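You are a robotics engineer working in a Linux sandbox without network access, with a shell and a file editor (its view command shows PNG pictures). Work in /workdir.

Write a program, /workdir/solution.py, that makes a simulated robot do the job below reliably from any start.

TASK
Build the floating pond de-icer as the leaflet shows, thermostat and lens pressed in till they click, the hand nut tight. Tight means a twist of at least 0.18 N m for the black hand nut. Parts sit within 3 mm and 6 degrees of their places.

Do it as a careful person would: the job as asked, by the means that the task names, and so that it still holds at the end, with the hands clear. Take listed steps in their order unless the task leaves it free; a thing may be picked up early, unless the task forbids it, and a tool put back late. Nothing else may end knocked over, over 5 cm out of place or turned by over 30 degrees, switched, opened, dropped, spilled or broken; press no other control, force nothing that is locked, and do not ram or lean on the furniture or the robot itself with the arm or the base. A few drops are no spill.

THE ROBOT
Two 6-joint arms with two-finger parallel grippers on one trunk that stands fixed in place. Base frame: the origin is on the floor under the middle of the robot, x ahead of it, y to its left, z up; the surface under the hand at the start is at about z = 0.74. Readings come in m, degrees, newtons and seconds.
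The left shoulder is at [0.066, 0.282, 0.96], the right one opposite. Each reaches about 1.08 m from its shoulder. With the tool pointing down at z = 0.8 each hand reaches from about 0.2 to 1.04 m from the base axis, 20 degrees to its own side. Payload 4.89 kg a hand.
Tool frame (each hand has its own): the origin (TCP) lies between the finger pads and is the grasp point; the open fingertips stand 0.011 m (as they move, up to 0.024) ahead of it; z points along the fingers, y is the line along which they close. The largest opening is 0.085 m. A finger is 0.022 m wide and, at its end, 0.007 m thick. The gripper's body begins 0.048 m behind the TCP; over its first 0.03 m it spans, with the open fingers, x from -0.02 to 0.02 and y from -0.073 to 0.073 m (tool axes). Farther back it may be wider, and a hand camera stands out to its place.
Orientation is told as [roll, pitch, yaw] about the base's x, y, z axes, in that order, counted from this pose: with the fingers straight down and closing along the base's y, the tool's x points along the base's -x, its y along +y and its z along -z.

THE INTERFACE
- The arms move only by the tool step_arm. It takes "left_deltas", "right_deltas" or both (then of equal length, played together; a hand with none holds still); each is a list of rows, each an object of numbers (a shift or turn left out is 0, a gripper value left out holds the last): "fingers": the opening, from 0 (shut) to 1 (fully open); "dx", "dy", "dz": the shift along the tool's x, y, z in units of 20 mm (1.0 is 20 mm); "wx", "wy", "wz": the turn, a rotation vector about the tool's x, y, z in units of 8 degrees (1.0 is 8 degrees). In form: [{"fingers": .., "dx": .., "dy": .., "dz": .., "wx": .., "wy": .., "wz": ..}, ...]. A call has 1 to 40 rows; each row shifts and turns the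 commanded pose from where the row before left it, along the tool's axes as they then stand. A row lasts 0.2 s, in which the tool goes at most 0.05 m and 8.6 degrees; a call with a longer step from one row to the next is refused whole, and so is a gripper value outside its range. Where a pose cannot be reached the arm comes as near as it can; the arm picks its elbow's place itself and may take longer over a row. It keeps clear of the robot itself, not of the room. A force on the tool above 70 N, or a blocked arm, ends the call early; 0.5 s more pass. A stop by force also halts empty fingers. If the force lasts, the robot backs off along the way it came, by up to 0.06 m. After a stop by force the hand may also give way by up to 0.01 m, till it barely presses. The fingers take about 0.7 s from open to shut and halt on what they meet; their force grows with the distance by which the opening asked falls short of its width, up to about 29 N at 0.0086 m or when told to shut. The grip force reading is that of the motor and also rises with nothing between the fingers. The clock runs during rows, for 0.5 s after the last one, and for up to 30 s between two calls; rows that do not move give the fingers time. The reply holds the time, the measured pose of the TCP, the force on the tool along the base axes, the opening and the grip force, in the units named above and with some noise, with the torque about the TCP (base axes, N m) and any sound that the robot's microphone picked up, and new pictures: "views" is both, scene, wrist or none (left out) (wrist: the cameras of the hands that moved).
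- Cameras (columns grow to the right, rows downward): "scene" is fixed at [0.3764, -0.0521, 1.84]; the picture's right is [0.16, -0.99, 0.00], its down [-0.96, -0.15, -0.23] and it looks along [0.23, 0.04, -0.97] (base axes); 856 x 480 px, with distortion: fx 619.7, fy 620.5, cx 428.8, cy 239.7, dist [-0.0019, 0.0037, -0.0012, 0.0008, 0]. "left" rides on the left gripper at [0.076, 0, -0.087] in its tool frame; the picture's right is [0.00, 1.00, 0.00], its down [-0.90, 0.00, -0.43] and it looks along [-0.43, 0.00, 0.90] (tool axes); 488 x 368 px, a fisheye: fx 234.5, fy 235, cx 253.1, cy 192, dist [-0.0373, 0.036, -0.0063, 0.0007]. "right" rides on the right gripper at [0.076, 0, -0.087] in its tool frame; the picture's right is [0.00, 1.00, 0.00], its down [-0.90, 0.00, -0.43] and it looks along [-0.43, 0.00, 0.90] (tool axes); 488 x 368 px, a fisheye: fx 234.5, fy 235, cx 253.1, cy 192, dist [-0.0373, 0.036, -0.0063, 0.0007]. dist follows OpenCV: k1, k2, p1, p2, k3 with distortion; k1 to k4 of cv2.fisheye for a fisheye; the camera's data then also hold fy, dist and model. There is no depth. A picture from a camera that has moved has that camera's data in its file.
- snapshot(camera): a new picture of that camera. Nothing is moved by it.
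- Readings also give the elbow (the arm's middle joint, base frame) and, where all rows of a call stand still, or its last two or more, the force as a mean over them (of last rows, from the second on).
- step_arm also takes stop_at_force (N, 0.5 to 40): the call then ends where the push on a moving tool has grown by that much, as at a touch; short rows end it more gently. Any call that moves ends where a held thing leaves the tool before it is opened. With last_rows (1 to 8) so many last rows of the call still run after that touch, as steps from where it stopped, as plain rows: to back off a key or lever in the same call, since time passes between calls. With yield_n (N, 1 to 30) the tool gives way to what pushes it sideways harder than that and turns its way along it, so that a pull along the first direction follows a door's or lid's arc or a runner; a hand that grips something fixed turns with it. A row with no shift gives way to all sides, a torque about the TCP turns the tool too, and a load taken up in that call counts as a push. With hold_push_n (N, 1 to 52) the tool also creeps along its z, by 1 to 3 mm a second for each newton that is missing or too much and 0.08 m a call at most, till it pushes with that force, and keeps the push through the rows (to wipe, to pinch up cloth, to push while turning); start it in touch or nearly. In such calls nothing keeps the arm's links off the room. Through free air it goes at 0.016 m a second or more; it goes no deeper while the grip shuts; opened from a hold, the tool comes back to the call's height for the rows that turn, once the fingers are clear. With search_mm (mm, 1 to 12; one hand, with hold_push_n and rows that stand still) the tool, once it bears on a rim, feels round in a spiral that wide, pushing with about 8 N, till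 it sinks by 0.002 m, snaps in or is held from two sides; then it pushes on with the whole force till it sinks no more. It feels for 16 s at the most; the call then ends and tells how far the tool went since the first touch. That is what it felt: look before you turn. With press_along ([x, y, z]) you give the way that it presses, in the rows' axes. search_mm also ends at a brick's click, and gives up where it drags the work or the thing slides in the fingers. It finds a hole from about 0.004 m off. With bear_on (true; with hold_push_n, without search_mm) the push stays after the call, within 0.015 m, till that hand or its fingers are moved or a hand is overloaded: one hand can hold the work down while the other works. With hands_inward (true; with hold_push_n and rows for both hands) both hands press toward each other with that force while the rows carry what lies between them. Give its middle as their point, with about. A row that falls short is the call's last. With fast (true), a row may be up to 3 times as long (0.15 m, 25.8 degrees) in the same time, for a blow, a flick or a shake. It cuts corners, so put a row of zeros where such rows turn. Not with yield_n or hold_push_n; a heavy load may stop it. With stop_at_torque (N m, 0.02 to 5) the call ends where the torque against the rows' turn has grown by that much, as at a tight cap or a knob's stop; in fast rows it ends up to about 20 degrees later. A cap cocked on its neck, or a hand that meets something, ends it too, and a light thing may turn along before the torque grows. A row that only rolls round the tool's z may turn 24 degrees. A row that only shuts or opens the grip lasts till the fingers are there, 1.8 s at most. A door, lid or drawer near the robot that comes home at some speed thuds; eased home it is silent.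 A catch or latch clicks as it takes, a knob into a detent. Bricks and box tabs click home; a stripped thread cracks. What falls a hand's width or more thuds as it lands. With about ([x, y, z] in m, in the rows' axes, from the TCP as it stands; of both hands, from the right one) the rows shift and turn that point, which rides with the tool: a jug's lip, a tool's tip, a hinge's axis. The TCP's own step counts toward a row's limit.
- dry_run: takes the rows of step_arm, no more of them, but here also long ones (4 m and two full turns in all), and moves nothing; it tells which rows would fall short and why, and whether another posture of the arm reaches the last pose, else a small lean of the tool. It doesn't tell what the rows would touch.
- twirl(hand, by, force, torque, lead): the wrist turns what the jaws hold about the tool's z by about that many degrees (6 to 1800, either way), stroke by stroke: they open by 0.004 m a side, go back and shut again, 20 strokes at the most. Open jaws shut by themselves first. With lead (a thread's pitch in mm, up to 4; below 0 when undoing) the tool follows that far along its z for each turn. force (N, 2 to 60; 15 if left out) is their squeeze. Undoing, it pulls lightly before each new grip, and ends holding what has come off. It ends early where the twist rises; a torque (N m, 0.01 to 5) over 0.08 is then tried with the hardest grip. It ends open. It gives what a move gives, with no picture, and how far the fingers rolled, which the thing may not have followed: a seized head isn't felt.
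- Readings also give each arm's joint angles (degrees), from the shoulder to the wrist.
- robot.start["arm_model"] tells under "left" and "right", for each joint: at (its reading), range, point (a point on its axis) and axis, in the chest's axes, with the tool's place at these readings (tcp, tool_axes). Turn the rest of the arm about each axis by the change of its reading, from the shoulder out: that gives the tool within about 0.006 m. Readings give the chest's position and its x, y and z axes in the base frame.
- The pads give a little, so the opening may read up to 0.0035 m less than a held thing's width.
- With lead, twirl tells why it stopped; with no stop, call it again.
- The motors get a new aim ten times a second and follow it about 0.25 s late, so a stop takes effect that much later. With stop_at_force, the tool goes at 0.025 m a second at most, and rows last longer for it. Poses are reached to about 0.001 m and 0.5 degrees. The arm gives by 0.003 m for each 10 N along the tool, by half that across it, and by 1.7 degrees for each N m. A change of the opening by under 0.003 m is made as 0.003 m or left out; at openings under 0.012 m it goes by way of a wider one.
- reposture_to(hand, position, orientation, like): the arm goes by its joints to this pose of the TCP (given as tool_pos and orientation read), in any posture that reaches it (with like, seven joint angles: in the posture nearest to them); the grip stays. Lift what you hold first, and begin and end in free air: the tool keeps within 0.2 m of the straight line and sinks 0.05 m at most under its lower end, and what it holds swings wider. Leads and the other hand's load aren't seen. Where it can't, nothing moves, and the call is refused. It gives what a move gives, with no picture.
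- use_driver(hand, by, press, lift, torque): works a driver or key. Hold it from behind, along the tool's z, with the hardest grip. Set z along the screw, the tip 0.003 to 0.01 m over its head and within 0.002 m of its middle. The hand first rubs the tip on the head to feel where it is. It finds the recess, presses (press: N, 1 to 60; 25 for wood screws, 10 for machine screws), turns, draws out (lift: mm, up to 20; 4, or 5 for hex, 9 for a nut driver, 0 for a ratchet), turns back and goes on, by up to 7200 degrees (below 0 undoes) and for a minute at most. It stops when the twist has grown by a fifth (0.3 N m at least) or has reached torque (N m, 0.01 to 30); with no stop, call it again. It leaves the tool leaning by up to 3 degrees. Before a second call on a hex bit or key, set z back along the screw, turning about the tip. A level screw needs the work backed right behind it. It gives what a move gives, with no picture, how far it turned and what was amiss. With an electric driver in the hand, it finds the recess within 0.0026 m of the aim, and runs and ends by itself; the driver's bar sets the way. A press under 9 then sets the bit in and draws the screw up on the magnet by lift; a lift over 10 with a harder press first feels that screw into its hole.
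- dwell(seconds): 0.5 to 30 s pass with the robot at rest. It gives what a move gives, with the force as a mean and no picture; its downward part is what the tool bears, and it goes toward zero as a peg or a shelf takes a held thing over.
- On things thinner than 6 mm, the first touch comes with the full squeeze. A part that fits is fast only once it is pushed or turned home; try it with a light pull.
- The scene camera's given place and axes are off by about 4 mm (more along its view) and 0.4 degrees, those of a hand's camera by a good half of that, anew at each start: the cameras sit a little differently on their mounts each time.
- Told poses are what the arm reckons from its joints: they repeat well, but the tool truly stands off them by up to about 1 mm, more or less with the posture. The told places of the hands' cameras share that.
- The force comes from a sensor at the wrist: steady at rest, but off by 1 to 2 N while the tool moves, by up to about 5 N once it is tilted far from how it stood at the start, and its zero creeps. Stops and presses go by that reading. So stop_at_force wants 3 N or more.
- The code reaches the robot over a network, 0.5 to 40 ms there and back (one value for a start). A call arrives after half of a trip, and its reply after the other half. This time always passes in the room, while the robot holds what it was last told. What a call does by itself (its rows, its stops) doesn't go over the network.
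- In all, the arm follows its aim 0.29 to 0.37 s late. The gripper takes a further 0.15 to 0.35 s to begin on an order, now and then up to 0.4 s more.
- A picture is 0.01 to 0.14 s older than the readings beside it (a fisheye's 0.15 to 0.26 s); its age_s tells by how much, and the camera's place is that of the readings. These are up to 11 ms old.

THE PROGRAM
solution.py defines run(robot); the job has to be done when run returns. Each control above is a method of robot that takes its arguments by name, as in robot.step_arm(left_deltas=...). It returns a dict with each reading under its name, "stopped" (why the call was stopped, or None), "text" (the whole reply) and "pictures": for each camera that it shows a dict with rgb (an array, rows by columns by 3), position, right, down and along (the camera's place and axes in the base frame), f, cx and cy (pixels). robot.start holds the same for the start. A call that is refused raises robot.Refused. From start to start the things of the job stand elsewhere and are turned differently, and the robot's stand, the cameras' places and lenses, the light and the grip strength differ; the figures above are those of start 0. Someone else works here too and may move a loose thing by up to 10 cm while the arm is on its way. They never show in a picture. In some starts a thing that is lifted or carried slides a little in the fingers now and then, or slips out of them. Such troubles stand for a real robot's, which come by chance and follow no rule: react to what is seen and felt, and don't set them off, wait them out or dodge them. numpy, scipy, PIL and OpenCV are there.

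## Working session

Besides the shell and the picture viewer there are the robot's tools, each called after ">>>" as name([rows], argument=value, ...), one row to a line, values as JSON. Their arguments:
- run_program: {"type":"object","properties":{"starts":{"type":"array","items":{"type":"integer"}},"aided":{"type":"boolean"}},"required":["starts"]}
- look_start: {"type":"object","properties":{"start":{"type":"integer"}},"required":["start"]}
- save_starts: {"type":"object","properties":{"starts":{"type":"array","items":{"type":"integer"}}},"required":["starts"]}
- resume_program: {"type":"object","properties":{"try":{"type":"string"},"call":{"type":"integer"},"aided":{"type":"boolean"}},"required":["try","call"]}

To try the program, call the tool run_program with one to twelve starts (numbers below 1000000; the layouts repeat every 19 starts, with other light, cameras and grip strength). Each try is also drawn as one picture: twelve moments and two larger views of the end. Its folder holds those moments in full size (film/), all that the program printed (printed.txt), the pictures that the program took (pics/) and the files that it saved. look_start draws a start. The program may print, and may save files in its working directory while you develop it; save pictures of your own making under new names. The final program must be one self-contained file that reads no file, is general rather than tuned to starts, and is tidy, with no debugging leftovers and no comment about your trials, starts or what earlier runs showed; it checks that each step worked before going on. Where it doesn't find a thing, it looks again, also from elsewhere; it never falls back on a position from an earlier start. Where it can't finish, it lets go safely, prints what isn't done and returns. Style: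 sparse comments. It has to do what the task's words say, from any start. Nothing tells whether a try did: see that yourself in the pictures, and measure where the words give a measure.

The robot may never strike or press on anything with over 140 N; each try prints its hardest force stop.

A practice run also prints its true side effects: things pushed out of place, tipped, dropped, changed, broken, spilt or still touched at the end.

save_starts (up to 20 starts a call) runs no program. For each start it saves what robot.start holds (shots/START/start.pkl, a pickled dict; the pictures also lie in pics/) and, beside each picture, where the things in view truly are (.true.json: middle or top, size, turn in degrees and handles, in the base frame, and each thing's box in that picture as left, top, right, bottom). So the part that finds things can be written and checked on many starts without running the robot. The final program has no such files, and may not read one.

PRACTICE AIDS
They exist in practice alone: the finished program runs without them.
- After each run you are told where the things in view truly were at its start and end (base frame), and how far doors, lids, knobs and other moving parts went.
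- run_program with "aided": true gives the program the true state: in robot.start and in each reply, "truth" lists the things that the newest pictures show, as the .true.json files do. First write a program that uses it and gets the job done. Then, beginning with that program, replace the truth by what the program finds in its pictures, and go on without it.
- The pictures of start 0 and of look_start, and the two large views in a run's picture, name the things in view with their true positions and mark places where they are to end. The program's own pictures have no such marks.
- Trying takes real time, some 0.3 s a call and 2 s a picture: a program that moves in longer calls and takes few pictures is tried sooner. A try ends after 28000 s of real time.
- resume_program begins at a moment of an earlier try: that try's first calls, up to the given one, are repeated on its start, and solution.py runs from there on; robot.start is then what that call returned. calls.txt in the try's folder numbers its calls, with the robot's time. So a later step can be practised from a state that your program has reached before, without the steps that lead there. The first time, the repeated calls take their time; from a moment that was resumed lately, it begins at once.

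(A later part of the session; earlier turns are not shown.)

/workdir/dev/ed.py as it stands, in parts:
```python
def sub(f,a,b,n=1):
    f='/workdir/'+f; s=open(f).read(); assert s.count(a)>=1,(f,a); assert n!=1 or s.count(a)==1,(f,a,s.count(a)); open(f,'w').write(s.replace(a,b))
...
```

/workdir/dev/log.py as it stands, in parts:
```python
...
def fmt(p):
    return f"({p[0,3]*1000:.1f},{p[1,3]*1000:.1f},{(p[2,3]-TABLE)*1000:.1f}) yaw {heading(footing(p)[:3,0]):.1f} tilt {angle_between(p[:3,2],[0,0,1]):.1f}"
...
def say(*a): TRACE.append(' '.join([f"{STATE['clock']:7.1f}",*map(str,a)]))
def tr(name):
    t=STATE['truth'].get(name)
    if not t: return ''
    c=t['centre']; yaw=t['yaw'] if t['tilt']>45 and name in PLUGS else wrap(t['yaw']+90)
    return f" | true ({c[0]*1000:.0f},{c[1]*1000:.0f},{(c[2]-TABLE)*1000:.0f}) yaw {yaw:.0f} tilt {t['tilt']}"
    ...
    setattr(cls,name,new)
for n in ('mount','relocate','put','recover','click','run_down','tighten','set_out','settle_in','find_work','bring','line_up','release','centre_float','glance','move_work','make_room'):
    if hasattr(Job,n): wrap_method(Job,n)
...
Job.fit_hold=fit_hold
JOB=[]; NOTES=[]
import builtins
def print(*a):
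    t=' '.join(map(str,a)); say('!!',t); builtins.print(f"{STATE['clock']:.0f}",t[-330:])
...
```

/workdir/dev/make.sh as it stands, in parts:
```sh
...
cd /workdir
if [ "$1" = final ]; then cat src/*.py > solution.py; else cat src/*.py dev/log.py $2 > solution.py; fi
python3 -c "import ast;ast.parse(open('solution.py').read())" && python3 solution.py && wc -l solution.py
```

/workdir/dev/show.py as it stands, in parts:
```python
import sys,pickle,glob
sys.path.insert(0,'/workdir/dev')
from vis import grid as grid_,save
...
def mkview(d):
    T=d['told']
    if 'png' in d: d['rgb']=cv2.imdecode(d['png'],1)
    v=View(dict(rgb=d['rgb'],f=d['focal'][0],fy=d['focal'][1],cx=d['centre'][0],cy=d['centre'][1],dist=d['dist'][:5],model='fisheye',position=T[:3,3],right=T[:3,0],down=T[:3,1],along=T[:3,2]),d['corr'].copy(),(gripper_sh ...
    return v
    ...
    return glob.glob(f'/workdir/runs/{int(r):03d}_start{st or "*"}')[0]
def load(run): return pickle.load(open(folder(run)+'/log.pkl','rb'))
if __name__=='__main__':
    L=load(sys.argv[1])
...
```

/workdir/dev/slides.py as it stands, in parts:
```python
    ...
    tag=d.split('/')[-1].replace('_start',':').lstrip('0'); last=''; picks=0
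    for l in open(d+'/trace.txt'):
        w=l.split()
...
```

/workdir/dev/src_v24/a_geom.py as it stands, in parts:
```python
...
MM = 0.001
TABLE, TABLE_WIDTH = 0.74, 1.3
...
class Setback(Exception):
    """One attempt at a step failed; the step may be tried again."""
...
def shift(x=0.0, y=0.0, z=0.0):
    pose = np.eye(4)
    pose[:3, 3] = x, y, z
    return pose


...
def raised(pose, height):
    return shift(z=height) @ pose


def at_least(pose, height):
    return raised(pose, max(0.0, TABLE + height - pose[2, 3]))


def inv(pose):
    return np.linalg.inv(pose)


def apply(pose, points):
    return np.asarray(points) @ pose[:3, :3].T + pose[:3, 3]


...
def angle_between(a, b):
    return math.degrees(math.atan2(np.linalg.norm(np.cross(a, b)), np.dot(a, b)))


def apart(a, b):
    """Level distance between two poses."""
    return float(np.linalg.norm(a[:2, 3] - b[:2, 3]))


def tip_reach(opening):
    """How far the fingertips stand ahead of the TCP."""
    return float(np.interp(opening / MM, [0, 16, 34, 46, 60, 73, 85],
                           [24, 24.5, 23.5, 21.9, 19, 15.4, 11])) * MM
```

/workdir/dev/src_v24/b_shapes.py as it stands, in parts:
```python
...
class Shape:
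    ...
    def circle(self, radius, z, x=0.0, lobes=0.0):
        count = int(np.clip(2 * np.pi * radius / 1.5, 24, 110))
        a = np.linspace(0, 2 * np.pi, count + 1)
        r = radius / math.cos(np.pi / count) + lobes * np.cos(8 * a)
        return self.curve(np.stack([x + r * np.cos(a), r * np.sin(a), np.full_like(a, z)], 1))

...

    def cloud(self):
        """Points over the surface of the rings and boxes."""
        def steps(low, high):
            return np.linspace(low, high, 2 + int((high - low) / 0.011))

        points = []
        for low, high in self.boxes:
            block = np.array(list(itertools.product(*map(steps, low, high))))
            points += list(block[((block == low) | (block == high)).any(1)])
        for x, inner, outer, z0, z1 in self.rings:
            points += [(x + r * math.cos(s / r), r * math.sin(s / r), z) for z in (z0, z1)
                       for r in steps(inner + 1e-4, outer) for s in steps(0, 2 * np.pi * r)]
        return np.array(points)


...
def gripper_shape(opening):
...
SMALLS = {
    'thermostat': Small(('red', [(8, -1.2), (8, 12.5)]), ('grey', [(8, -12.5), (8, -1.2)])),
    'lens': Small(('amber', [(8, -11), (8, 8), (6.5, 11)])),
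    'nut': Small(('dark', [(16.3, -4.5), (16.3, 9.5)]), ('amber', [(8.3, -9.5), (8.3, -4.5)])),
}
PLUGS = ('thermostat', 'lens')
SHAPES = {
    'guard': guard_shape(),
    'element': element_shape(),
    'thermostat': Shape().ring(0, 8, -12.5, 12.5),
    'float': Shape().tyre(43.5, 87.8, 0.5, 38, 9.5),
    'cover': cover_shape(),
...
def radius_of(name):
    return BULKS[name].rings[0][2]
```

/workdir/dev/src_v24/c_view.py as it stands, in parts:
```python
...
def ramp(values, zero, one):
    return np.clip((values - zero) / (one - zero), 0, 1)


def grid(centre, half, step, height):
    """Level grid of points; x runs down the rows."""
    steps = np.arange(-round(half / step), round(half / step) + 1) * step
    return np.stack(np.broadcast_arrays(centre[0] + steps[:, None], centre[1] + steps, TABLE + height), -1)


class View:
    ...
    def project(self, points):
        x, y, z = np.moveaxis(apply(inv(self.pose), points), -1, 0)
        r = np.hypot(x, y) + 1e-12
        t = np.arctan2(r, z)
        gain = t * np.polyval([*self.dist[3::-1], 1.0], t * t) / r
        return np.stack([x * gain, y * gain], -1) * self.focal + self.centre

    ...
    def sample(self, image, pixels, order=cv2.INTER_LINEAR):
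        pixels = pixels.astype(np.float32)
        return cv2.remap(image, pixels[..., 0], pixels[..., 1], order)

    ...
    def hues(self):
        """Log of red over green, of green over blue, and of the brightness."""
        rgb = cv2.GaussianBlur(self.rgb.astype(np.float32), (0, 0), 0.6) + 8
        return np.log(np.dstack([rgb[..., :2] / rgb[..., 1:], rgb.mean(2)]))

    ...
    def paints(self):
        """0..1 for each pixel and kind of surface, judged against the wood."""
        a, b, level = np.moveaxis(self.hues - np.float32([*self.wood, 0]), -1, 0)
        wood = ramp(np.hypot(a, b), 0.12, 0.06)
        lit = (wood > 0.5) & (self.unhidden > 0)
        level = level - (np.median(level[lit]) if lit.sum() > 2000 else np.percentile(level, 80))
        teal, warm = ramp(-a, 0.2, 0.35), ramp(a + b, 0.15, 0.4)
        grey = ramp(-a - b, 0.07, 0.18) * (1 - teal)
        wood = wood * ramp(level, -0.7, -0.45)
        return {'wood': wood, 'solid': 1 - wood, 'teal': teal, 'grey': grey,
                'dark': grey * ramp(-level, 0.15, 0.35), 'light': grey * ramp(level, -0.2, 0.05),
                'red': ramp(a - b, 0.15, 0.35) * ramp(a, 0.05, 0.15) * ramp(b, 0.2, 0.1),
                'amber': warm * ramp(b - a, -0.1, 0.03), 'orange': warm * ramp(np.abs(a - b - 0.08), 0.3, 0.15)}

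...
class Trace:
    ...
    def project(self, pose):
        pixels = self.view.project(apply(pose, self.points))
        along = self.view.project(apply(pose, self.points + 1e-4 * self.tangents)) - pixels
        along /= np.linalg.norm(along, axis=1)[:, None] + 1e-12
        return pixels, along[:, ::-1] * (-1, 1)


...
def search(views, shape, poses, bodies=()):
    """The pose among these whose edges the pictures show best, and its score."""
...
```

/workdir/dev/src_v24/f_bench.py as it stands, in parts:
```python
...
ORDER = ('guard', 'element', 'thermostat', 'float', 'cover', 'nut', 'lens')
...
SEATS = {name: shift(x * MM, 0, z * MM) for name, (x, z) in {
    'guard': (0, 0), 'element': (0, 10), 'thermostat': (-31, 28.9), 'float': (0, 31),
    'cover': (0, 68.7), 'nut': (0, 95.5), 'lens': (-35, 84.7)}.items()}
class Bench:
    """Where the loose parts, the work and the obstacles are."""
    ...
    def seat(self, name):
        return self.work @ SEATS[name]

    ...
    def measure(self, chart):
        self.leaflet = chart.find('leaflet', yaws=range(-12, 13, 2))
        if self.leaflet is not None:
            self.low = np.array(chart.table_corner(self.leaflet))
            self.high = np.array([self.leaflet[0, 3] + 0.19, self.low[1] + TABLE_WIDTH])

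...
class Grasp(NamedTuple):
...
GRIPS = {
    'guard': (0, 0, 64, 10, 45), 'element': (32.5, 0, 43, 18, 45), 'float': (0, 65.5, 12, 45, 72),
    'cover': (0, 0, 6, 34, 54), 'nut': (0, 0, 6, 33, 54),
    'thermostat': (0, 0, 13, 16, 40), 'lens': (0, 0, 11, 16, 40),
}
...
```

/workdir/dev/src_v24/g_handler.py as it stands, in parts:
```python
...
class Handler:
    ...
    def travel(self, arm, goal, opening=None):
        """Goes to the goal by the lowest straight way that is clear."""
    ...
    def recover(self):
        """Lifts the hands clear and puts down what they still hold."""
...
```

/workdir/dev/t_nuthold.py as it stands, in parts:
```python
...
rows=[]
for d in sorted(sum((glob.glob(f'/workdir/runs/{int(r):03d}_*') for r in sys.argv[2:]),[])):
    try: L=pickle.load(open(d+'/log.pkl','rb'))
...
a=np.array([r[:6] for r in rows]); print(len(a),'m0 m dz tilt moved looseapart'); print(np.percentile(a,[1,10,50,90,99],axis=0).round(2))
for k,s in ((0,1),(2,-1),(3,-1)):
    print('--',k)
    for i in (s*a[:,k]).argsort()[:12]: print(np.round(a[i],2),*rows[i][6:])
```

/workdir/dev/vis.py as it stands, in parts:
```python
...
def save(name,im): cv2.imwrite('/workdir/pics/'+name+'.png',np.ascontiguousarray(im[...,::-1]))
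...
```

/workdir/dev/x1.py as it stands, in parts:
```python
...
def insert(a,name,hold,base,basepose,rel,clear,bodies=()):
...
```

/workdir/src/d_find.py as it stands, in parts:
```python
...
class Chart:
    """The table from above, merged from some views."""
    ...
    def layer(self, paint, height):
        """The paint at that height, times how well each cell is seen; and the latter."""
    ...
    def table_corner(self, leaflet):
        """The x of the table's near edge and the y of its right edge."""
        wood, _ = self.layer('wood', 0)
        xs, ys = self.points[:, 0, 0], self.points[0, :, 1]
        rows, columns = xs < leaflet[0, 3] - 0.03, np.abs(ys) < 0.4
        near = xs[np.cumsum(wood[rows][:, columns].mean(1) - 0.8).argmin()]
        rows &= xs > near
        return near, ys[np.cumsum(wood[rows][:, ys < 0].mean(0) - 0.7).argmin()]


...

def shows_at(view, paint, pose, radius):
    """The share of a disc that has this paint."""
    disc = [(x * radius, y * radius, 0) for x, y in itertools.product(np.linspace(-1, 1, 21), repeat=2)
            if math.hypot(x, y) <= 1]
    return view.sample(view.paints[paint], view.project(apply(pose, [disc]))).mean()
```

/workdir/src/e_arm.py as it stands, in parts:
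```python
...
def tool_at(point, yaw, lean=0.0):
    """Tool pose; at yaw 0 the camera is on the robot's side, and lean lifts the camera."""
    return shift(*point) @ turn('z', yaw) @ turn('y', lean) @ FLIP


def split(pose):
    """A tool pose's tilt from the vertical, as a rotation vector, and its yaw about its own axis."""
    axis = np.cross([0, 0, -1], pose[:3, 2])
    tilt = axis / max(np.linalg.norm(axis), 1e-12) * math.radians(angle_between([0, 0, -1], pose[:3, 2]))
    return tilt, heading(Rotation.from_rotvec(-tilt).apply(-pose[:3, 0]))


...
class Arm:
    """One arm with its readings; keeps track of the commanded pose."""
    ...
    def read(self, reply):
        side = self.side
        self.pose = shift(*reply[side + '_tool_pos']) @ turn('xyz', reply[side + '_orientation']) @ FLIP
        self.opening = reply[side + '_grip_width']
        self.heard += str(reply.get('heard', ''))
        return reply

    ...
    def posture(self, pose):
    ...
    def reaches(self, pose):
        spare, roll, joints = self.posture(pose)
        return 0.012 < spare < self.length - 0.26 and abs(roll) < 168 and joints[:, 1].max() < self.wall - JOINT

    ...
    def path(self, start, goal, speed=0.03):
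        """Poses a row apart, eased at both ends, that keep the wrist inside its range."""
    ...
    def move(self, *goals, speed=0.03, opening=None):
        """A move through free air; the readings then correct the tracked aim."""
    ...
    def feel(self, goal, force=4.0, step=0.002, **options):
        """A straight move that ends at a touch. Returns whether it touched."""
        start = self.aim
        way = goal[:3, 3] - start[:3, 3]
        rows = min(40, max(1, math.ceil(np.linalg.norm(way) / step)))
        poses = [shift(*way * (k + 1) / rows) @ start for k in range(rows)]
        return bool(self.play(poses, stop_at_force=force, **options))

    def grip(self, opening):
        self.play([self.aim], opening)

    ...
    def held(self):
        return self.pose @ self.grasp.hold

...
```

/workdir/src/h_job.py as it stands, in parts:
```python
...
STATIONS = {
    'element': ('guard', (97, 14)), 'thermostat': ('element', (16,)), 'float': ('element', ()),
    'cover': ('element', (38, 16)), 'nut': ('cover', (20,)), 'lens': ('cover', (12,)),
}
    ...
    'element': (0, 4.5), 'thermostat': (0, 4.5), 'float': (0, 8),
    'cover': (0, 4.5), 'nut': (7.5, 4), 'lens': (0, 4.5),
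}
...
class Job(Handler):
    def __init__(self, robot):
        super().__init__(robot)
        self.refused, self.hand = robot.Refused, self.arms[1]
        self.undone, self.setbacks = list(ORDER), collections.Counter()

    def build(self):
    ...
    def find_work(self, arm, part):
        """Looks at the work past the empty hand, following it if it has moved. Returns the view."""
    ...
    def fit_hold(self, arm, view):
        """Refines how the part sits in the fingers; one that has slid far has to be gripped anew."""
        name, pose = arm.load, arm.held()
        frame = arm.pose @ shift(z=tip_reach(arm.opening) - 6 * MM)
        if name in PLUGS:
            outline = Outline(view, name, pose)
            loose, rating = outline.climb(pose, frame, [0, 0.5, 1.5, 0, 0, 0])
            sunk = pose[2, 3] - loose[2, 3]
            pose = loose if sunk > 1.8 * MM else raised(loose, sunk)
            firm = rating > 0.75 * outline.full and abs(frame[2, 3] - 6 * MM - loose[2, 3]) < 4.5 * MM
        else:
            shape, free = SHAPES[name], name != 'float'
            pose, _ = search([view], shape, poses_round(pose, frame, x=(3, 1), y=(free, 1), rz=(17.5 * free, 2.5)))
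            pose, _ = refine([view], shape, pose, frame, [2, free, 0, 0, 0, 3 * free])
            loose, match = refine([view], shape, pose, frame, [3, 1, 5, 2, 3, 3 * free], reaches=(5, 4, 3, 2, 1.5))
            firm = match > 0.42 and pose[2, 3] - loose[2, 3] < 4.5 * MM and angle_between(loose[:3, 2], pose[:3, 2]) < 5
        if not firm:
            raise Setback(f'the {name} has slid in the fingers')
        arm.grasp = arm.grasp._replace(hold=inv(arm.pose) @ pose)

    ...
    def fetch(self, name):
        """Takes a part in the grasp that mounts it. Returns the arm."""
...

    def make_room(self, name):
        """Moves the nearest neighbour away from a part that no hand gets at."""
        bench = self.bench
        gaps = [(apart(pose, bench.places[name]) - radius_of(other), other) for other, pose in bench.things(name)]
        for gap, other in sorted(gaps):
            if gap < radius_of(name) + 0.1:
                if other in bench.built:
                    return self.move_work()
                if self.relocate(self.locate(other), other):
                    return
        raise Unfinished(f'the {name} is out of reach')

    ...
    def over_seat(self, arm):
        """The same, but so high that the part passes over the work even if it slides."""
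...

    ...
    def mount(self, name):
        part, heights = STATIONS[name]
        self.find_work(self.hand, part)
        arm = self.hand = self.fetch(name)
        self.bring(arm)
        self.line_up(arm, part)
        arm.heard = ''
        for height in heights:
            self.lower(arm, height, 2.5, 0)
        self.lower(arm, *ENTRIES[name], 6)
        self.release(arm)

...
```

```bash
cd /workdir && sed -i 's/for k,s in ((0,1),(2,-1),(3,-1)):/for k,s in ((2,1),(2,-1),(3,-1)):/; s/argsort()\[:12\]/argsort()[:7]/' dev/t_nuthold.py && (python3 dev/t_nuthold.py element 18 22 23 25 > /tmp/e.txt & python3 dev/t_nuthold.py cover 18 22 23 25 > /tmp/c.txt; wait; python3 dev/t_nuthold.py float 18 22 23 25 > /tmp/f.txt); cat /tmp/e.txt /tmp/c.txt /tmp/f.txt
```

```text
215 m0 m dz tilt moved looseapart
[[ 0.52  0.64 -1.79  0.1   0.02  0.03]
 [ 0.65  0.7  -1.42  0.27  0.13  0.09]
 [ 0.72  0.74 -0.72  0.99  0.31  0.28]
 [ 0.77  0.79  0.02  2.2   0.75  0.66]
 [ 0.8   0.84  2.77  4.27  1.76  1.69]]
-- 2
[ 0.51  0.6  -2.02  2.63  0.18  0.68] 22:64/25 true dz 34.8 dxy 0.6 tilt 0
[ 0.72  0.76 -1.81  2.16  0.13  0.47] 23:77/29 true dz 34.0 dxy 1.2 tilt 0
[ 0.6   0.69 -1.79  1.87  0.15  0.25] 23:81/31 true dz 34.1 dxy 1.2 tilt 0
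[ 0.69  0.74 -1.78  2.    0.13  0.39] 23:77/28 true dz 34.1 dxy 0.9 tilt 0
[ 0.67  0.79 -1.78  0.89  0.24  0.13] 23:77/26 true dz 34.2 dxy 0.2 tilt 0
[ 0.72  0.77 -1.75  1.92  0.19  0.38] 18:59/24 true dz 34.3 dxy 1.4 tilt 0
[ 0.67  0.72 -1.73  1.57  0.21  0.23] 18:69/24 true dz 34.2 dxy 1.0 tilt 0
-- 2
[ 0.42  0.74 14.44  2.19  3.7   2.18] 25:118/20 
[0.52 0.67 5.46 5.49 0.29 2.92] 25:116/24 
[0.73 0.83 2.8  2.44 0.12 1.69] 18:53/23 true dz 32.0 dxy 0.8 tilt 4
[0.79 0.86 2.56 2.97 0.42 1.69] 18:53/22 true dz 32.1 dxy 1.0 tilt 4
[0.75 0.82 2.33 2.6  1.81 1.5 ] 18:53/21 true dz 31.8 dxy 0.6 tilt 4
[0.69 0.71 1.56 2.49 0.37 1.1 ] 18:53/24 true dz 32.4 dxy 0.6 tilt 4
[0.68 0.72 0.88 0.68 0.62 0.48] 23:73/21 true dz 32.2 dxy 0.2 tilt 3
-- 3
[0.52 0.67 5.46 5.49 0.29 2.92] 25:116/24 
[ 0.56  0.64 -1.02  4.6   0.29  1.48] 22:57/24 true dz 33.4 dxy 0.8 tilt 2
[ 0.62  0.72 -0.41  4.31  0.2   1.45] 18:61/24 true dz 32.8 dxy 2.0 tilt 2
[0.56 0.65 0.22 4.04 0.29 1.65] 23:73/24 true dz 32.9 dxy 0.9 tilt 3
[ 0.68  0.74 -0.35  3.8   0.3   1.22] 22:57/23 true dz 33.2 dxy 0.5 tilt 2
[ 0.69  0.75 -0.27  3.59  0.12  1.17] 22:57/22 true dz 32.4 dxy 0.7 tilt 3
[0.79 0.86 2.56 2.97 0.42 1.69] 18:53/22 true dz 32.1 dxy 1.0 tilt 4
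201 m0 m dz tilt moved looseapart
[[ 0.4   0.64 -2.04  0.03  0.05  0.04]
 [ 0.48  0.7  -1.68  0.1   0.13  0.1 ]
 [ 0.62  0.78 -1.07  0.28  0.31  0.29]
 [ 0.72  0.83 -0.45  0.82  0.82  0.5 ]
 [ 0.76  0.85  0.75  1.35  1.56  0.72]]
-- 2
[ 0.46  0.77 -2.15  0.17  0.78  0.52] 18:66/55 true dz 8.7 dxy 1.4 tilt 0
[ 0.38  0.68 -2.14  0.15  0.63  0.81] 18:64/59 true dz 8.3 dxy 0.4 tilt 0
[ 0.37  0.68 -2.04  0.49  0.21  0.35] 23:71/58 true dz 8.8 dxy 1.1 tilt 0
[ 0.42  0.74 -2.03  0.03  0.13  0.58] 23:81/62 true dz 8.3 dxy 0.8 tilt 0
[ 0.5   0.7  -2.    0.53  0.63  0.52] 23:81/60 true dz 8.8 dxy 0.8 tilt 0
[ 0.42  0.7  -1.99  0.12  0.29  0.6 ] 23:71/59 true dz 8.4 dxy 1.3 tilt 0
[ 0.4   0.7  -1.96  0.38  0.16  0.77] 22:64/66 true dz 8.9 dxy 1.3 tilt 0
-- 2
[0.56 0.79 1.06 1.58 1.85 0.38] 18:61/69 true dz 7.3 dxy 2.2 tilt 1
[0.66 0.79 0.85 1.22 0.82 0.28] 25:114/62 
[0.61 0.74 0.75 1.13 0.58 0.33] 25:120/58 
[0.57 0.76 0.69 1.39 0.44 0.38] 18:61/70 true dz 7.4 dxy 3.0 tilt 1
[0.73 0.77 0.45 0.9  0.15 0.2 ] 25:114/65 
[0.71 0.77 0.41 0.94 0.22 0.18] 25:120/59 
[0.6  0.77 0.4  1.33 0.48 0.32] 25:114/63 
-- 3
[0.56 0.79 1.06 1.58 1.85 0.38] 18:61/69 true dz 7.3 dxy 2.2 tilt 1
[0.57 0.76 0.69 1.39 0.44 0.38] 18:61/70 true dz 7.4 dxy 3.0 tilt 1
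[0.69 0.8  0.39 1.35 0.25 0.28] 25:120/61 
[0.6  0.77 0.4  1.33 0.48 0.32] 25:114/63 
[ 0.71  0.85 -0.65  1.29  0.25  0.14] 25:112/62 
[0.65 0.74 0.24 1.23 0.37 0.18] 18:61/71 true dz 6.8 dxy 2.3 tilt 1
[0.66 0.79 0.85 1.22 0.82 0.28] 25:114/62 
130 m0 m dz tilt moved looseapart
[[ 0.16  0.34 -3.99  0.47  0.    0.15]
 [ 0.27  0.55 -3.13  0.68  0.05  0.41]
 [ 0.39  0.64 -1.9   1.15  0.38  0.88]
 [ 0.52  0.74 -0.99  2.04  1.7   1.69]
 [ 0.6   0.83  4.54  3.07  2.86  3.97]]
-- 2
[ 0.39  0.57 -4.32  2.77  0.    1.45] 18:69/45 true dz 18.7 dxy 0.7 tilt 0
[ 0.41  0.57 -4.    2.67  0.77  1.96] 25:117/49 
[ 0.39  0.63 -3.95  2.63  0.66  1.73] 23:53/49 true dz 18.8 dxy 1.4 tilt 0
[ 0.3   0.76 -3.66  1.24  0.81  1.47] 18:61/55 true dz 19.0 dxy 0.4 tilt 0
[ 0.44  0.78 -3.39  2.25  0.29  0.99] 25:118/70 
[ 0.43  0.67 -3.38  1.57  0.78  1.17] 18:67/47 true dz 19.2 dxy 1.3 tilt 0
[ 0.33  0.6  -3.36  1.41  0.41  1.08] 22:67/55 true dz 19.0 dxy 0.3 tilt 0
-- 2
[0.17 0.6  5.19 1.23 0.62 1.46] 25:119/76 
[0.27 0.57 4.71 3.2  1.72 2.  ] 25:114/49 
[0.18 0.53 4.11 2.56 3.25 4.68] 18:61/49 true dz 11.3 dxy 4.0 tilt 0
[0.21 0.41 3.45 0.37 1.83 2.47] 18:61/50 true dz 7.4 dxy 2.7 tilt 2
[0.41 0.68 1.91 1.12 0.24 0.79] 18:61/48 true dz 15.6 dxy 0.4 tilt 0
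[0.43 0.71 1.47 1.27 2.21 0.36] 23:78/45 true dz 17.0 dxy 1.3 tilt 1
[0.4  0.59 0.9  1.69 1.69 1.96] 18:61/57 true dz 15.1 dxy 0.2 tilt 0
-- 3
[0.16 0.32 0.52 4.83 3.04 4.58] 23:72/49 true dz 6.7 dxy 5.1 tilt 10
[0.27 0.57 4.71 3.2  1.72 2.  ] 25:114/49 
[ 0.39  0.57 -4.32  2.77  0.    1.45] 18:69/45 true dz 18.7 dxy 0.7 tilt 0
[ 0.41  0.57 -4.    2.67  0.77  1.96] 25:117/49 
[ 0.39  0.63 -3.95  2.63  0.66  1.73] 23:53/49 true dz 18.8 dxy 1.4 tilt 0
[ 0.49  0.7  -2.85  2.59  0.15  1.21] 25:120/51 
[0.18 0.53 4.11 2.56 3.25 4.68] 18:61/49 true dz 11.3 dxy 4.0 tilt 0
```

```bash
cd /workdir && cat > dev/t_diff.py <<'E'
import sys,re; sys.path.insert(0,'/workdir/dev')
from show import *
def pairs(d):
    """(name, [view idx of the first find_work of each mount attempt])"""
    out=collections.defaultdict(list); name=None
    for l in open(d+'/trace.txt'):
        m=re.search(r' mount #\d+ (\w+)',l)
        if m: name=m[1]
        m=re.search(r'v(\d+) fit (\w+)',l)
        if m and name: out[name].append((int(m[1]),m[2])); name=None
    return out
def change(a,b,height):
    cells=grid((0,0),0.11,MM,height-TABLE)
    A,B=(v.sample(v.hues,v.project(apply(w,cells))) for v,w in (a,b))
    c=B-A; c-=np.median(c,(0,1))
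    return np.linalg.norm(cv2.GaussianBlur(c,(0,0),1.0),axis=2)
def peak(c,r,lo,hi):
    k=np.float32(np.linalg.norm(grid((0,0),r,MM,0)[...,:2],axis=2)<=r); s=cv2.filter2D(ramp(c,lo,hi),-1,k/k.sum(),borderType=cv2.BORDER_CONSTANT)
    s*=np.linalg.norm(grid((0,0),0.11,MM,0)[...,:2],axis=2)<0.088
    i=np.unravel_index(s.argmax(),s.shape); return s[i],np.array(i)-110
if __name__=='__main__':
  ims=[]
  for d in sorted(sum((glob.glob(f'/workdir/runs/{int(r):03d}_*') for r in sys.argv[1:]),[])):
    try: P=pairs(d)
    except: continue
    P={n:p for n,p in P.items() if n in SMALLS and len(p)>1}
    if not P: continue
    L=pickle.load(open(d+'/log.pkl','rb'))
    for n,p in P.items():
        def get(i,part): return mkview(L[i][1]),L[i][2][-1][1]@inv(SEATS[part])
        a=get(*p[0])
        for q in p[1:4]:
            b=get(*q); c=change(a,b,0.02 if n=='thermostat' else 0.08)
            s,xy=peak(c,0.016 if n=='nut' else 0.009,0.06,0.16)
            tag=d.split('/')[-1].replace('_start',':').lstrip('0')
            print(tag,n,p[0][0],q[0],L[p[0][0]][1]['side'],L[q[0]][1]['side'],'%.2f'%s,xy,'moved %.1f'%(apart(a[1],b[1])/MM))
            im=cv2.cvtColor(np.uint8(np.clip(c*600,0,255)),cv2.COLOR_GRAY2RGB); cv2.putText(im,f'{tag} {n[:4]} {q[0]} {s:.2f}',(2,12),0,.4,(255,255,0),1); ims.append(im)
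  save('a',grid_(ims[:35],7))
E
python3 dev/t_diff.py 22 23 25
```

```text
22:63 nut 64 70 right right 0.12 [ 75 -46] moved 0.3
22:63 nut 64 76 right right 0.17 [-87  11] moved 0.2
22:63 nut 64 82 right right 0.17 [-86 -18] moved 0.1
23:53 nut 69 73 right right 0.12 [-85 -22] moved 0.1
23:53 lens 94 99 right right 0.40 [30  3] moved 0.4
23:73 lens 77 90 right left 0.55 [-57  67] moved 1.2
23:73 lens 77 96 right left 0.56 [-57  67] moved 1.4
23:73 lens 77 110 right left 0.54 [-57  67] moved 1.0
23:74 thermostat 31 36 right right 0.68 [ 35 -36] moved 0.6
23:76 nut 60 65 right right 0.87 [ 10 -87] moved 0.3
23:77 thermostat 30 43 right right 0.68 [ 31 -35] moved 0.4
23:77 thermostat 30 57 right right 0.78 [37 33] moved 0.1
23:77 nut 84 88 right right 0.18 [-87 -13] moved 0.1
23:77 nut 84 94 right right 0.28 [ 29 -83] moved 0.1
25:112 thermostat 26 31 right right 0.49 [-40 -28] moved 0.2
25:118 thermostat 31 45 right right 0.87 [41 39] moved 0.1
25:119 thermostat 26 36 right right 0.61 [36 37] moved 0.3
25:119 thermostat 26 41 right right 0.53 [33 39] moved 0.2
25:119 thermostat 26 51 right right 1.00 [-10 -87] moved 0.2
25:123 nut 57 62 right right 0.19 [-87 -13] moved 0.2
25:123 nut 57 71 right right 0.99 [-77   0] moved 0.1
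25:123 nut 57 82 right right 0.99 [-77   0] moved 0.1
```

View /workdir/pics/a.png

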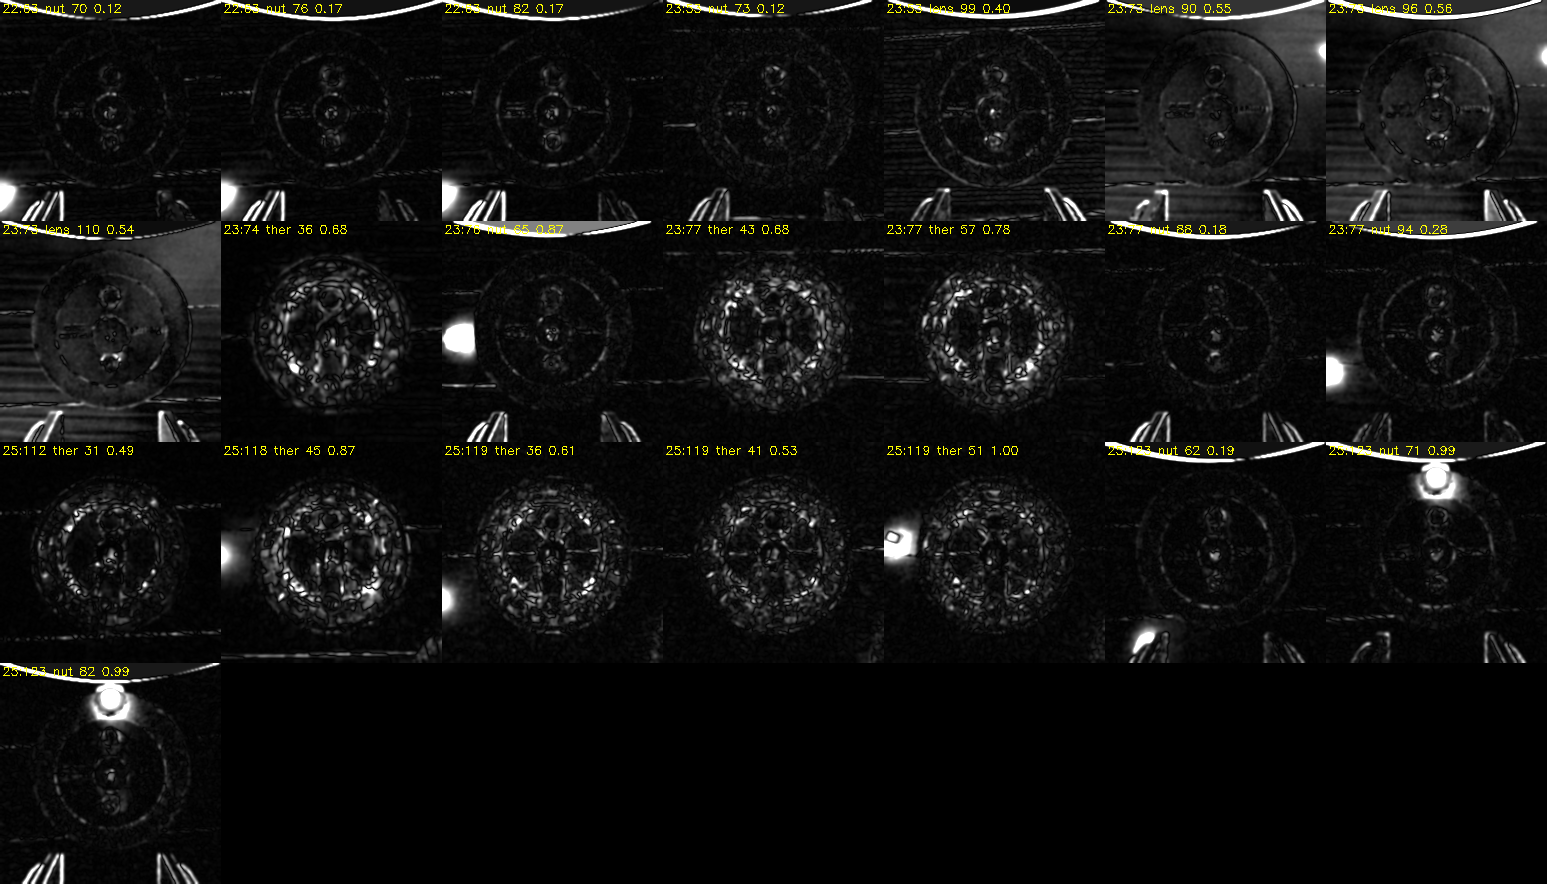

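```bash
cd /workdir && cat > dev/t_blue.py <<'E'
import sys; sys.path.insert(0,'/workdir/dev')
from show import *
L=load('25:123'); v=mkview(L[85][1]); p=L[85][2][-1][1]
px=v.project(p[:3,3]); x,y=px.round().astype(int); h=v.hues[y-3:y+4,x+2:x+9].reshape(-1,3).mean(0); print('leg',(h[:2]-v.wood).round(2),v.rgb[y,x+5])
views=[mkview(L[i][1]) for i in range(4)]; ch=Chart(views,(0.72,0),0.75); wood,_=ch.layer('wood',0)
im=np.uint8(np.dstack([wood]*3)*255); r=int((0.357-ch.points[0,0,0])/0.003); im[r,:]=(255,0,0); 
rgb=v.rgb.copy()
line=np.array([(0.357,y,TABLE) for y in np.arange(-0.55,0,0.01)])
for q in v.project(line): cv2.circle(rgb,tuple(int(t) for t in q),1,(255,0,0),-1)
save('a',np.hstack([im[:368],rgb]))
for d in sorted(glob.glob('/workdir/runs/025_*')+glob.glob('/workdir/runs/023_*')):
    L=pickle.load(open(d+'/log.pkl','rb')); out=[]
    for name,pts in (('nut',[(11*np.cos(a),11*np.sin(a),9) for a in np.arange(20)*.314]),('float',[(65*np.cos(a),65*np.sin(a),38) for a in np.arange(20)*.314]),('element',[(51*np.cos(a),51*np.sin(a),6) for a in np.arange(20)*.314])):
        l=next(l for l in L if l[2] and l[2][0][0]==name); v=mkview(l[1])
        h=v.sample(v.hues,v.project(apply(l[2][-1][1],np.array([pts])*MM)))[0]; s=-(h[:,:2]-v.wood).sum(1); out.append(f'{name} {np.median(s):.2f} {s.max():.2f}')
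    print(d[-12:],*out)
E
python3 dev/t_blue.py
```

```text
leg [-0.28 -0.42] [ 76  91 117]
/023_start53 nut 0.29 0.32 float 0.32 0.34 element 0.25 0.31
/023_start71 nut 0.29 0.31 float 0.31 0.32 element 0.26 0.29
/023_start72 nut 0.28 0.29 float 0.31 0.34 element 0.23 0.26
/023_start73 nut 0.29 0.31 float 0.31 0.33 element 0.26 0.30
/023_start74 nut 0.29 0.31 float 0.31 0.33 element 0.26 0.27
/023_start75 nut 0.30 0.32 float 0.33 0.36 element 0.29 0.31
/023_start76 nut 0.30 0.32 float 0.31 0.36 element 0.26 0.31
/023_start77 nut 0.30 0.31 float 0.32 0.36 element 0.29 0.31
/023_start78 nut 0.27 0.29 float 0.30 0.32 element 0.25 0.26
/023_start79 nut 0.30 0.32 float 0.31 0.34 element 0.29 0.32
/023_start80 nut 0.29 0.30 float 0.30 0.32 element 0.28 0.32
/023_start81 nut 0.29 0.31 float 0.30 0.34 element 0.28 0.30
025_start112 nut 0.30 0.31 float 0.32 0.36 element 0.28 0.30
025_start113 nut 0.31 0.32 float 0.32 0.36 element 0.29 0.31
025_start114 nut 0.29 0.32 float 0.30 0.32 element 0.25 0.30
025_start115 nut 0.29 0.32 float 0.32 0.34 element 0.27 0.30
025_start116 nut 0.28 0.30 float 0.32 0.34 element 0.28 0.30
025_start117 nut 0.30 0.32 float 0.31 0.34 element 0.28 0.31
025_start118 nut 0.29 0.31 float 0.31 0.34 element 0.29 0.30
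025_start119 nut 0.29 0.31 float 0.30 0.33 element 0.23 0.29
025_start120 nut 0.28 0.30 float 0.30 0.32 element 0.27 0.28
025_start121 nut 0.30 0.31 float 0.31 0.33 element 0.29 0.34
025_start122 nut 0.30 0.32 float 0.32 0.36 element 0.30 0.33
025_start123 nut 0.28 0.30 float 0.29 0.33 element 0.28 0.30
```

View /workdir/pics/a.png

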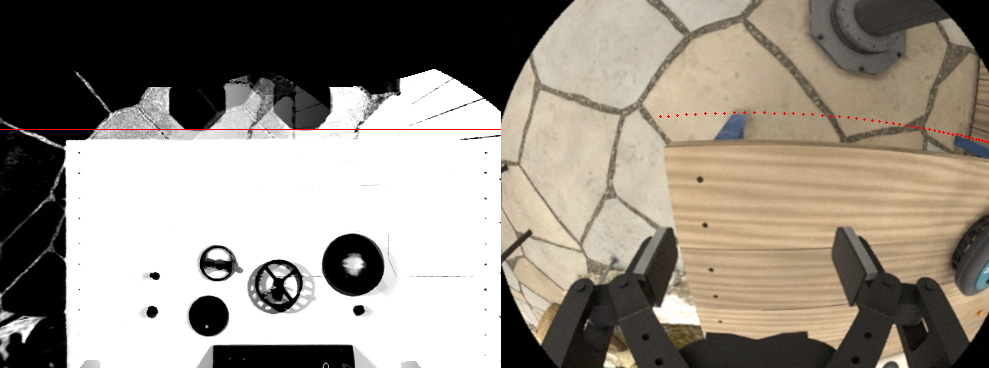

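```bash
cd /workdir && cat > dev/t_edge.py <<'E'
import sys; sys.path.insert(0,'/workdir/dev')
from show import *
rows=[];ims=[]
for d in sorted(glob.glob('/workdir/runs/025_*')+glob.glob('/workdir/runs/023_*')+glob.glob('/workdir/runs/018_*')):
    L=pickle.load(open(d+'/log.pkl','rb')); st=int(d.split('start')[1])
    views=[mkview(L[i][1]) for i in range(4)]; ch=Chart(views,(0.72,0),0.75); b=Bench(); b.measure(ch)
    wood,_=ch.layer('wood',0); xs,ys=ch.points[:,0,0],ch.points[0,:,1]
    cols=(ys>b.low[1]+0.06)&(ys<0.4)
    prof=wood[:,np.abs(ys)<0.4].mean(1); i=np.searchsorted(xs,b.low[0])
    rows.append((st%19,st,b.low[0],b.leaflet[0,3],b.leaflet[0,3]-b.low[0],b.low[1],prof[i-9:i+18:3].round(2)))
for r in sorted(rows,key=lambda r:r[:2]): print('%2d %3d near %.3f leaf %.3f d %.3f right %.3f'%r[:6],r[6])
E
python3 dev/t_edge.py
```

```text
 0  76 near 0.240 leaf 0.837 d 0.597 right -0.699 [0.15 0.2  0.41 0.54 1.   1.   1.   1.   1.  ]
 0 114 near 0.240 leaf 0.837 d 0.597 right -0.705 [0.16 0.23 0.48 0.79 1.   1.   1.   1.   1.  ]
 1  77 near 0.339 leaf 0.954 d 0.615 right -0.699 [0.48 0.5  0.53 0.78 1.   1.   1.   1.   1.  ]
 1 115 near 0.336 leaf 0.951 d 0.615 right -0.705 [0.48 0.5  0.5  0.76 0.99 1.   1.   1.   1.  ]
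 2  59 near 0.336 leaf 0.954 d 0.618 right -0.651 [0.47 0.49 0.52 0.63 1.   1.   1.   1.   1.  ]
 2  78 near 0.339 leaf 0.954 d 0.615 right -0.651 [0.53 0.55 0.59 0.78 1.   1.   1.   1.   1.  ]
 2 116 near 0.336 leaf 0.951 d 0.615 right -0.648 [0.48 0.5  0.53 0.75 1.   1.   1.   1.   1.  ]
 3  60 near 0.285 leaf 0.903 d 0.618 right -0.696 [0.43 0.44 0.46 0.63 1.   1.   1.   1.   1.  ]
 3  79 near 0.288 leaf 0.900 d 0.612 right -0.702 [0.42 0.44 0.46 0.73 1.   1.   1.   1.   1.  ]
 3 117 near 0.285 leaf 0.900 d 0.615 right -0.702 [0.42 0.44 0.44 0.58 1.   1.   1.   1.   1.  ]
 4  61 near 0.336 leaf 0.924 d 0.588 right -0.603 [0.51 0.52 0.55 0.75 1.   1.   1.   1.   1.  ]
 4  80 near 0.339 leaf 0.927 d 0.588 right -0.603 [0.52 0.54 0.57 0.74 1.   1.   1.   1.   1.  ]
 4 118 near 0.339 leaf 0.924 d 0.585 right -0.600 [0.5  0.52 0.54 0.72 1.   1.   1.   1.   1.  ]
 5  62 near 0.291 leaf 0.900 d 0.609 right -0.699 [0.41 0.42 0.44 0.77 1.   1.   1.   1.   1.  ]
 5  81 near 0.288 leaf 0.900 d 0.612 right -0.699 [0.45 0.46 0.47 0.68 1.   1.   1.   1.   1.  ]
 5 119 near 0.285 leaf 0.900 d 0.615 right -0.705 [0.47 0.49 0.5  0.77 1.   1.   1.   1.   1.  ]
 6  63 near 0.336 leaf 0.951 d 0.615 right -0.555 [0.46 0.47 0.51 0.78 1.   1.   1.   1.   1.  ]
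 6 120 near 0.339 leaf 0.951 d 0.612 right -0.552 [0.51 0.53 0.56 0.78 1.   1.   1.   1.   1.  ]
 7  64 near 0.288 leaf 0.873 d 0.585 right -0.603 [0.45 0.47 0.49 0.66 1.   1.   1.   1.   1.  ]
 7 121 near 0.288 leaf 0.870 d 0.582 right -0.600 [0.42 0.44 0.46 0.62 1.   1.   1.   1.   1.  ]
 8 122 near 0.339 leaf 0.951 d 0.612 right -0.747 [0.48 0.5  0.53 0.76 1.   1.   1.   1.   1.  ]
 9  66 near 0.360 leaf 0.999 d 0.639 right -0.552 [0.56 0.6  0.65 0.75 0.81 0.83 0.94 1.   1.  ]
 9 123 near 0.357 leaf 0.999 d 0.642 right -0.555 [0.59 0.63 0.67 0.73 0.84 0.86 0.87 1.   1.  ]
10  67 near 0.237 leaf 0.849 d 0.612 right -0.648 [0.13 0.16 0.26 0.62 1.   1.   1.   1.   1.  ]
11  68 near 0.285 leaf 0.903 d 0.618 right -0.750 [0.48 0.49 0.49 0.63 1.   1.   1.   1.   1.  ]
12  69 near 0.285 leaf 0.894 d 0.609 right -0.750 [0.43 0.44 0.45 0.59 1.   1.   1.   1.   1.  ]
13  70 near 0.333 leaf 0.945 d 0.612 right -0.651 [0.48 0.5  0.53 0.61 1.   1.   1.   1.   1.  ]
14  71 near 0.333 leaf 0.951 d 0.618 right -0.552 [0.49 0.51 0.53 0.7  0.99 1.   1.   1.   1.  ]
15  53 near 0.240 leaf 0.852 d 0.612 right -0.690 [0.14 0.2  0.4  0.78 1.   1.   1.   1.   1.  ]
15  53 near 0.240 leaf 0.852 d 0.612 right -0.690 [0.14 0.2  0.4  0.78 1.   1.   1.   1.   1.  ]
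15  72 near 0.237 leaf 0.849 d 0.612 right -0.702 [0.15 0.18 0.31 0.61 1.   1.   1.   1.   1.  ]
16  73 near 0.228 leaf 0.801 d 0.573 right -0.651 [0.26 0.3  0.4  0.75 1.   1.   1.   1.   1.  ]
17  74 near 0.336 leaf 0.936 d 0.600 right -0.606 [0.49 0.5  0.53 0.73 1.   1.   1.   1.   1.  ]
17 112 near 0.336 leaf 0.936 d 0.600 right -0.597 [0.44 0.46 0.49 0.72 1.   1.   1.   1.   1.  ]
18  75 near 0.243 leaf 0.846 d 0.603 right -0.747 [0.13 0.22 0.56 0.78 1.   1.   1.   1.   1.  ]
18 113 near 0.240 leaf 0.843 d 0.603 right -0.750 [0.13 0.21 0.43 0.73 1.   1.   1.   1.   1.  ]
```

```bash
cd /workdir && python3 - <<'E'
exec(open('dev/ed.py').read())
sub('src/d_find.py',"""        near = xs[np.cumsum(wood[rows][:, columns].mean(1) - 0.8).argmin()]
""","""        runs = np.lib.stride_tricks.sliding_window_view(wood[rows][:, columns].mean(1), 5).min(1)
        near = xs[np.minimum(runs, 0.95).argmax()]
""")
sub('src/c_view.py',"grey = ramp(-a - b, 0.07, 0.18) * (1 - teal)","grey = ramp(-a - b, 0.07, 0.18) * ramp(-a - b, 0.62, 0.5) * (1 - teal)")
sub('src/b_shapes.py',"""    def cloud(self):""","""    def cloud(self, spacing=0.011):""")
sub('src/b_shapes.py',"int((high - low) / 0.011))","int((high - low) / spacing))")
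sub('src/b_shapes.py',"""        return np.array(points)
""","""        return np.reshape(points, (-1, 3))
""")
sub('src/h_job.py',"""            firm = match > 0.42 and pose[2, 3] - loose[2, 3] < 4.5 * MM and angle_between(loose[:3, 2], pose[:3, 2]) < 5
""","""            down, up = (2.5, 2.0) if name == 'nut' else (4.5, 6.0)
            firm = (match > 0.42 and -down < (loose[2, 3] - pose[2, 3]) / MM < up
                    and angle_between(loose[:3, 2], pose[:3, 2]) < 5)
""")
sub('src/h_job.py',"'nut': (7.5, 4)","'nut': (7.5, 3)")
sub('src/d_find.py',"""def shows_at(""","""# how high a small part lies when it has fallen on the work, and how far out the work hides the table (mm)
DECKS = {'thermostat': (15, 64), 'nut': (80, 72), 'lens': (78, 73)}


def stray(name, view, work, bare_view, bare_work):
    \"\"\"The point where a small part lies on the work, or None. The nut is told by what has changed.\"\"\"
    height, rim = np.multiply(DECKS[name], MM)
    cells = grid((0, 0), 0.1, MM, height - TABLE)
    radii, pixels = np.linalg.norm(cells[..., :2], axis=2), view.project(apply(work, cells))
    if name in PLUGS:
        signs = view.sample(view.paints[SMALLS[name].paints[0]], pixels)
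    else:
        change = view.sample(view.hues, pixels)
        change -= bare_view.sample(bare_view.hues, bare_view.project(apply(bare_work, cells)))
        signs = ramp(np.linalg.norm(change - np.median(change, (0, 1)), axis=2), 0.08, 0.2)
    if cv2.blur(signs * (radii < rim), (7, 7) if name in PLUGS else (13, 13)).max() < 0.55:
        return None
    disc = np.float32(radii[80:-80, 80:-80] < radius_of(name))
    cover = cv2.GaussianBlur(cv2.filter2D(signs, -1, disc), (0, 0), 3) * (radii < rim + 0.01)
    return apply(work, cells[np.unravel_index(cover.argmax(), cover.shape)])


def shows_at(""")
sub('src/h_job.py',"""        self.undone, self.setbacks = list(ORDER), collections.Counter()
""","""        self.undone, self.setbacks, self.first_looks = list(ORDER), collections.Counter(), {}
""")
sub('src/h_job.py',"""    def make_room(self, name):""","""    def inspect(self, name):
        \"\"\"Looks at the work before a part is fetched, and takes that part off if it has fallen on it.\"\"\"
        arm, *bare = self.first_looks.get(name, [self.hand])
        view = self.find_work(arm, STATIONS[name][0])
        if not bare:
            self.first_looks[name] = arm, view, self.bench.work
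        elif name in SMALLS and (point := stray(name, view, self.bench.work, *bare)) is not None:
            self.retrieve(arm, name, point)

    def pinch(self, arm, point, opening):
        \"\"\"The tool pose that gets the fingers lowest round a point on the work.\"\"\"
        tops = np.vstack([apply(self.bench.seat(name), SHAPES[name].cloud(0.004)) for name in self.bench.built])
        boxes = [box for width in np.linspace(0.016, opening, 4) for box in gripper_shape(width).boxes]
        rated = []
        for yaw, offset in itertools.product(range(-180, 180, 15), (0, 4 * MM, -4 * MM)):
            tool = tool_at(point + (0, 0, tip_reach(0.016) - 0.006), yaw) @ shift(offset)
            points = apply(inv(tool), tops)
            lift = max(high[2] - points[((points > low) & (points < high))[:, :2].all(1), 2].min(initial=high[2])
                       for low, high in boxes)
            cost = lift + 0.4 * abs(offset) + 1e-5 * abs(arm.posture(tool).roll) + (not arm.reaches(tool))
            rated.append((cost, raised(tool, lift)))
        return min(rated, key=lambda entry: entry[0])[1]

    def retrieve(self, arm, name, point):
        \"\"\"Pinches a small part that lies on the work, however it lies, and puts it on the table.\"\"\"
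        opening = GRIPS[name][4] * MM
        tool = self.pinch(arm, point, opening)
        arm.move(at_least(tool, 0.16), opening=opening)
        if arm.feel(tool, 4, 0.002):
            arm.move(raised(arm.aim, 0.003))
        arm.grip(0)
        if arm.opening > 0.0125:
            pose = raised(shift(*arm.pose[:3, 3]), SMALLS[name].length / 2 - tip_reach(arm.opening))
            arm.load, arm.grasp = name, Grasp(inv(arm.pose) @ pose, arm.opening, opening)
            self.bench.places.pop(name, None)
        else:
            arm.grip(opening)
        self.recover()

    def make_room(self, name):""")
sub('src/h_job.py',"""        self.find_work(self.hand, part)
        arm = self.hand = self.fetch(name)""","""        self.inspect(name)
        arm = self.hand = self.fetch(name)""")
sub('dev/log.py',"'move_work','make_room'):","'move_work','make_room','retrieve'):")
s=open('dev/log.py').read()
s=s.replace("JOB=[]; NOTES=[]","""_stray=stray
def stray(name,view,*a):
    p=_stray(name,view,*a); say(f'  v{view.index} stray',name,None if p is None else np.round((p-(0,0,TABLE))*1000,1).tolist(),tr(name)); return p
JOB=[]; NOTES=[]""")
open('dev/log.py','w').write(s)
E
cat > dev/h_drop.py <<'E'

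# ======== practice hook: lets small parts go over the work ========
_lu=Job.line_up; DROPS=collections.Counter()
def line_up(self,arm,part):
    name=arm.load
    if name in SMALLS and DROPS[name]<3:
        DROPS[name]+=1
        rng=np.random.default_rng(int(STATE['clock']*10))
        r=(0.06 if name=='thermostat' else 0.075)*math.sqrt(rng.uniform(0.06,1)); a=rng.uniform(0,2*np.pi)
        over=shift(r*math.cos(a),r*math.sin(a))@self.over_seat(arm)
        self.travel(arm,over)
        if r>0.04 and name!='thermostat' and rng.uniform()<0.7: arm.feel(raised(over,-0.02),4)
        say('DROP',name,np.round([r*1000,math.degrees(a)]),fmt(arm.held()))
        arm.grip(0.06)
        raise Setback('TEST drop')
    return _lu(self,arm,part)
Job.line_up=line_up
_holds=Arm.holds
E
python3 dev/t_edge.py | cut -c1-60 | awk 'NR%3==0 || $1==9'; dev/make.sh log dev/h_drop.py
```

```text
 1  77 near 0.342 leaf 0.954 d 0.612 right -0.699 [0.48 0.51
 2  78 near 0.342 leaf 0.954 d 0.612 right -0.651 [0.54 0.56
 3  79 near 0.294 leaf 0.900 d 0.606 right -0.702 [0.43 0.45
 4  80 near 0.342 leaf 0.927 d 0.585 right -0.603 [0.53 0.55
 5  81 near 0.291 leaf 0.900 d 0.609 right -0.699 [0.46 0.46
 6 120 near 0.345 leaf 0.951 d 0.606 right -0.552 [0.52 0.54
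 8 122 near 0.342 leaf 0.951 d 0.609 right -0.747 [0.48 0.51
 9  66 near 0.390 leaf 0.999 d 0.609 right -0.552 [0.8  0.82
 9 123 near 0.387 leaf 0.999 d 0.612 right -0.555 [0.8  0.84
10  67 near 0.243 leaf 0.849 d 0.606 right -0.648 [0.14 0.21
13  70 near 0.339 leaf 0.945 d 0.606 right -0.651 [0.49 0.51
15  53 near 0.243 leaf 0.852 d 0.609 right -0.690 [0.15 0.24
17  74 near 0.339 leaf 0.936 d 0.597 right -0.606 [0.5  0.51
18 113 near 0.246 leaf 0.843 d 0.597 right -0.750 [0.18 0.31
1915 solution.py
```

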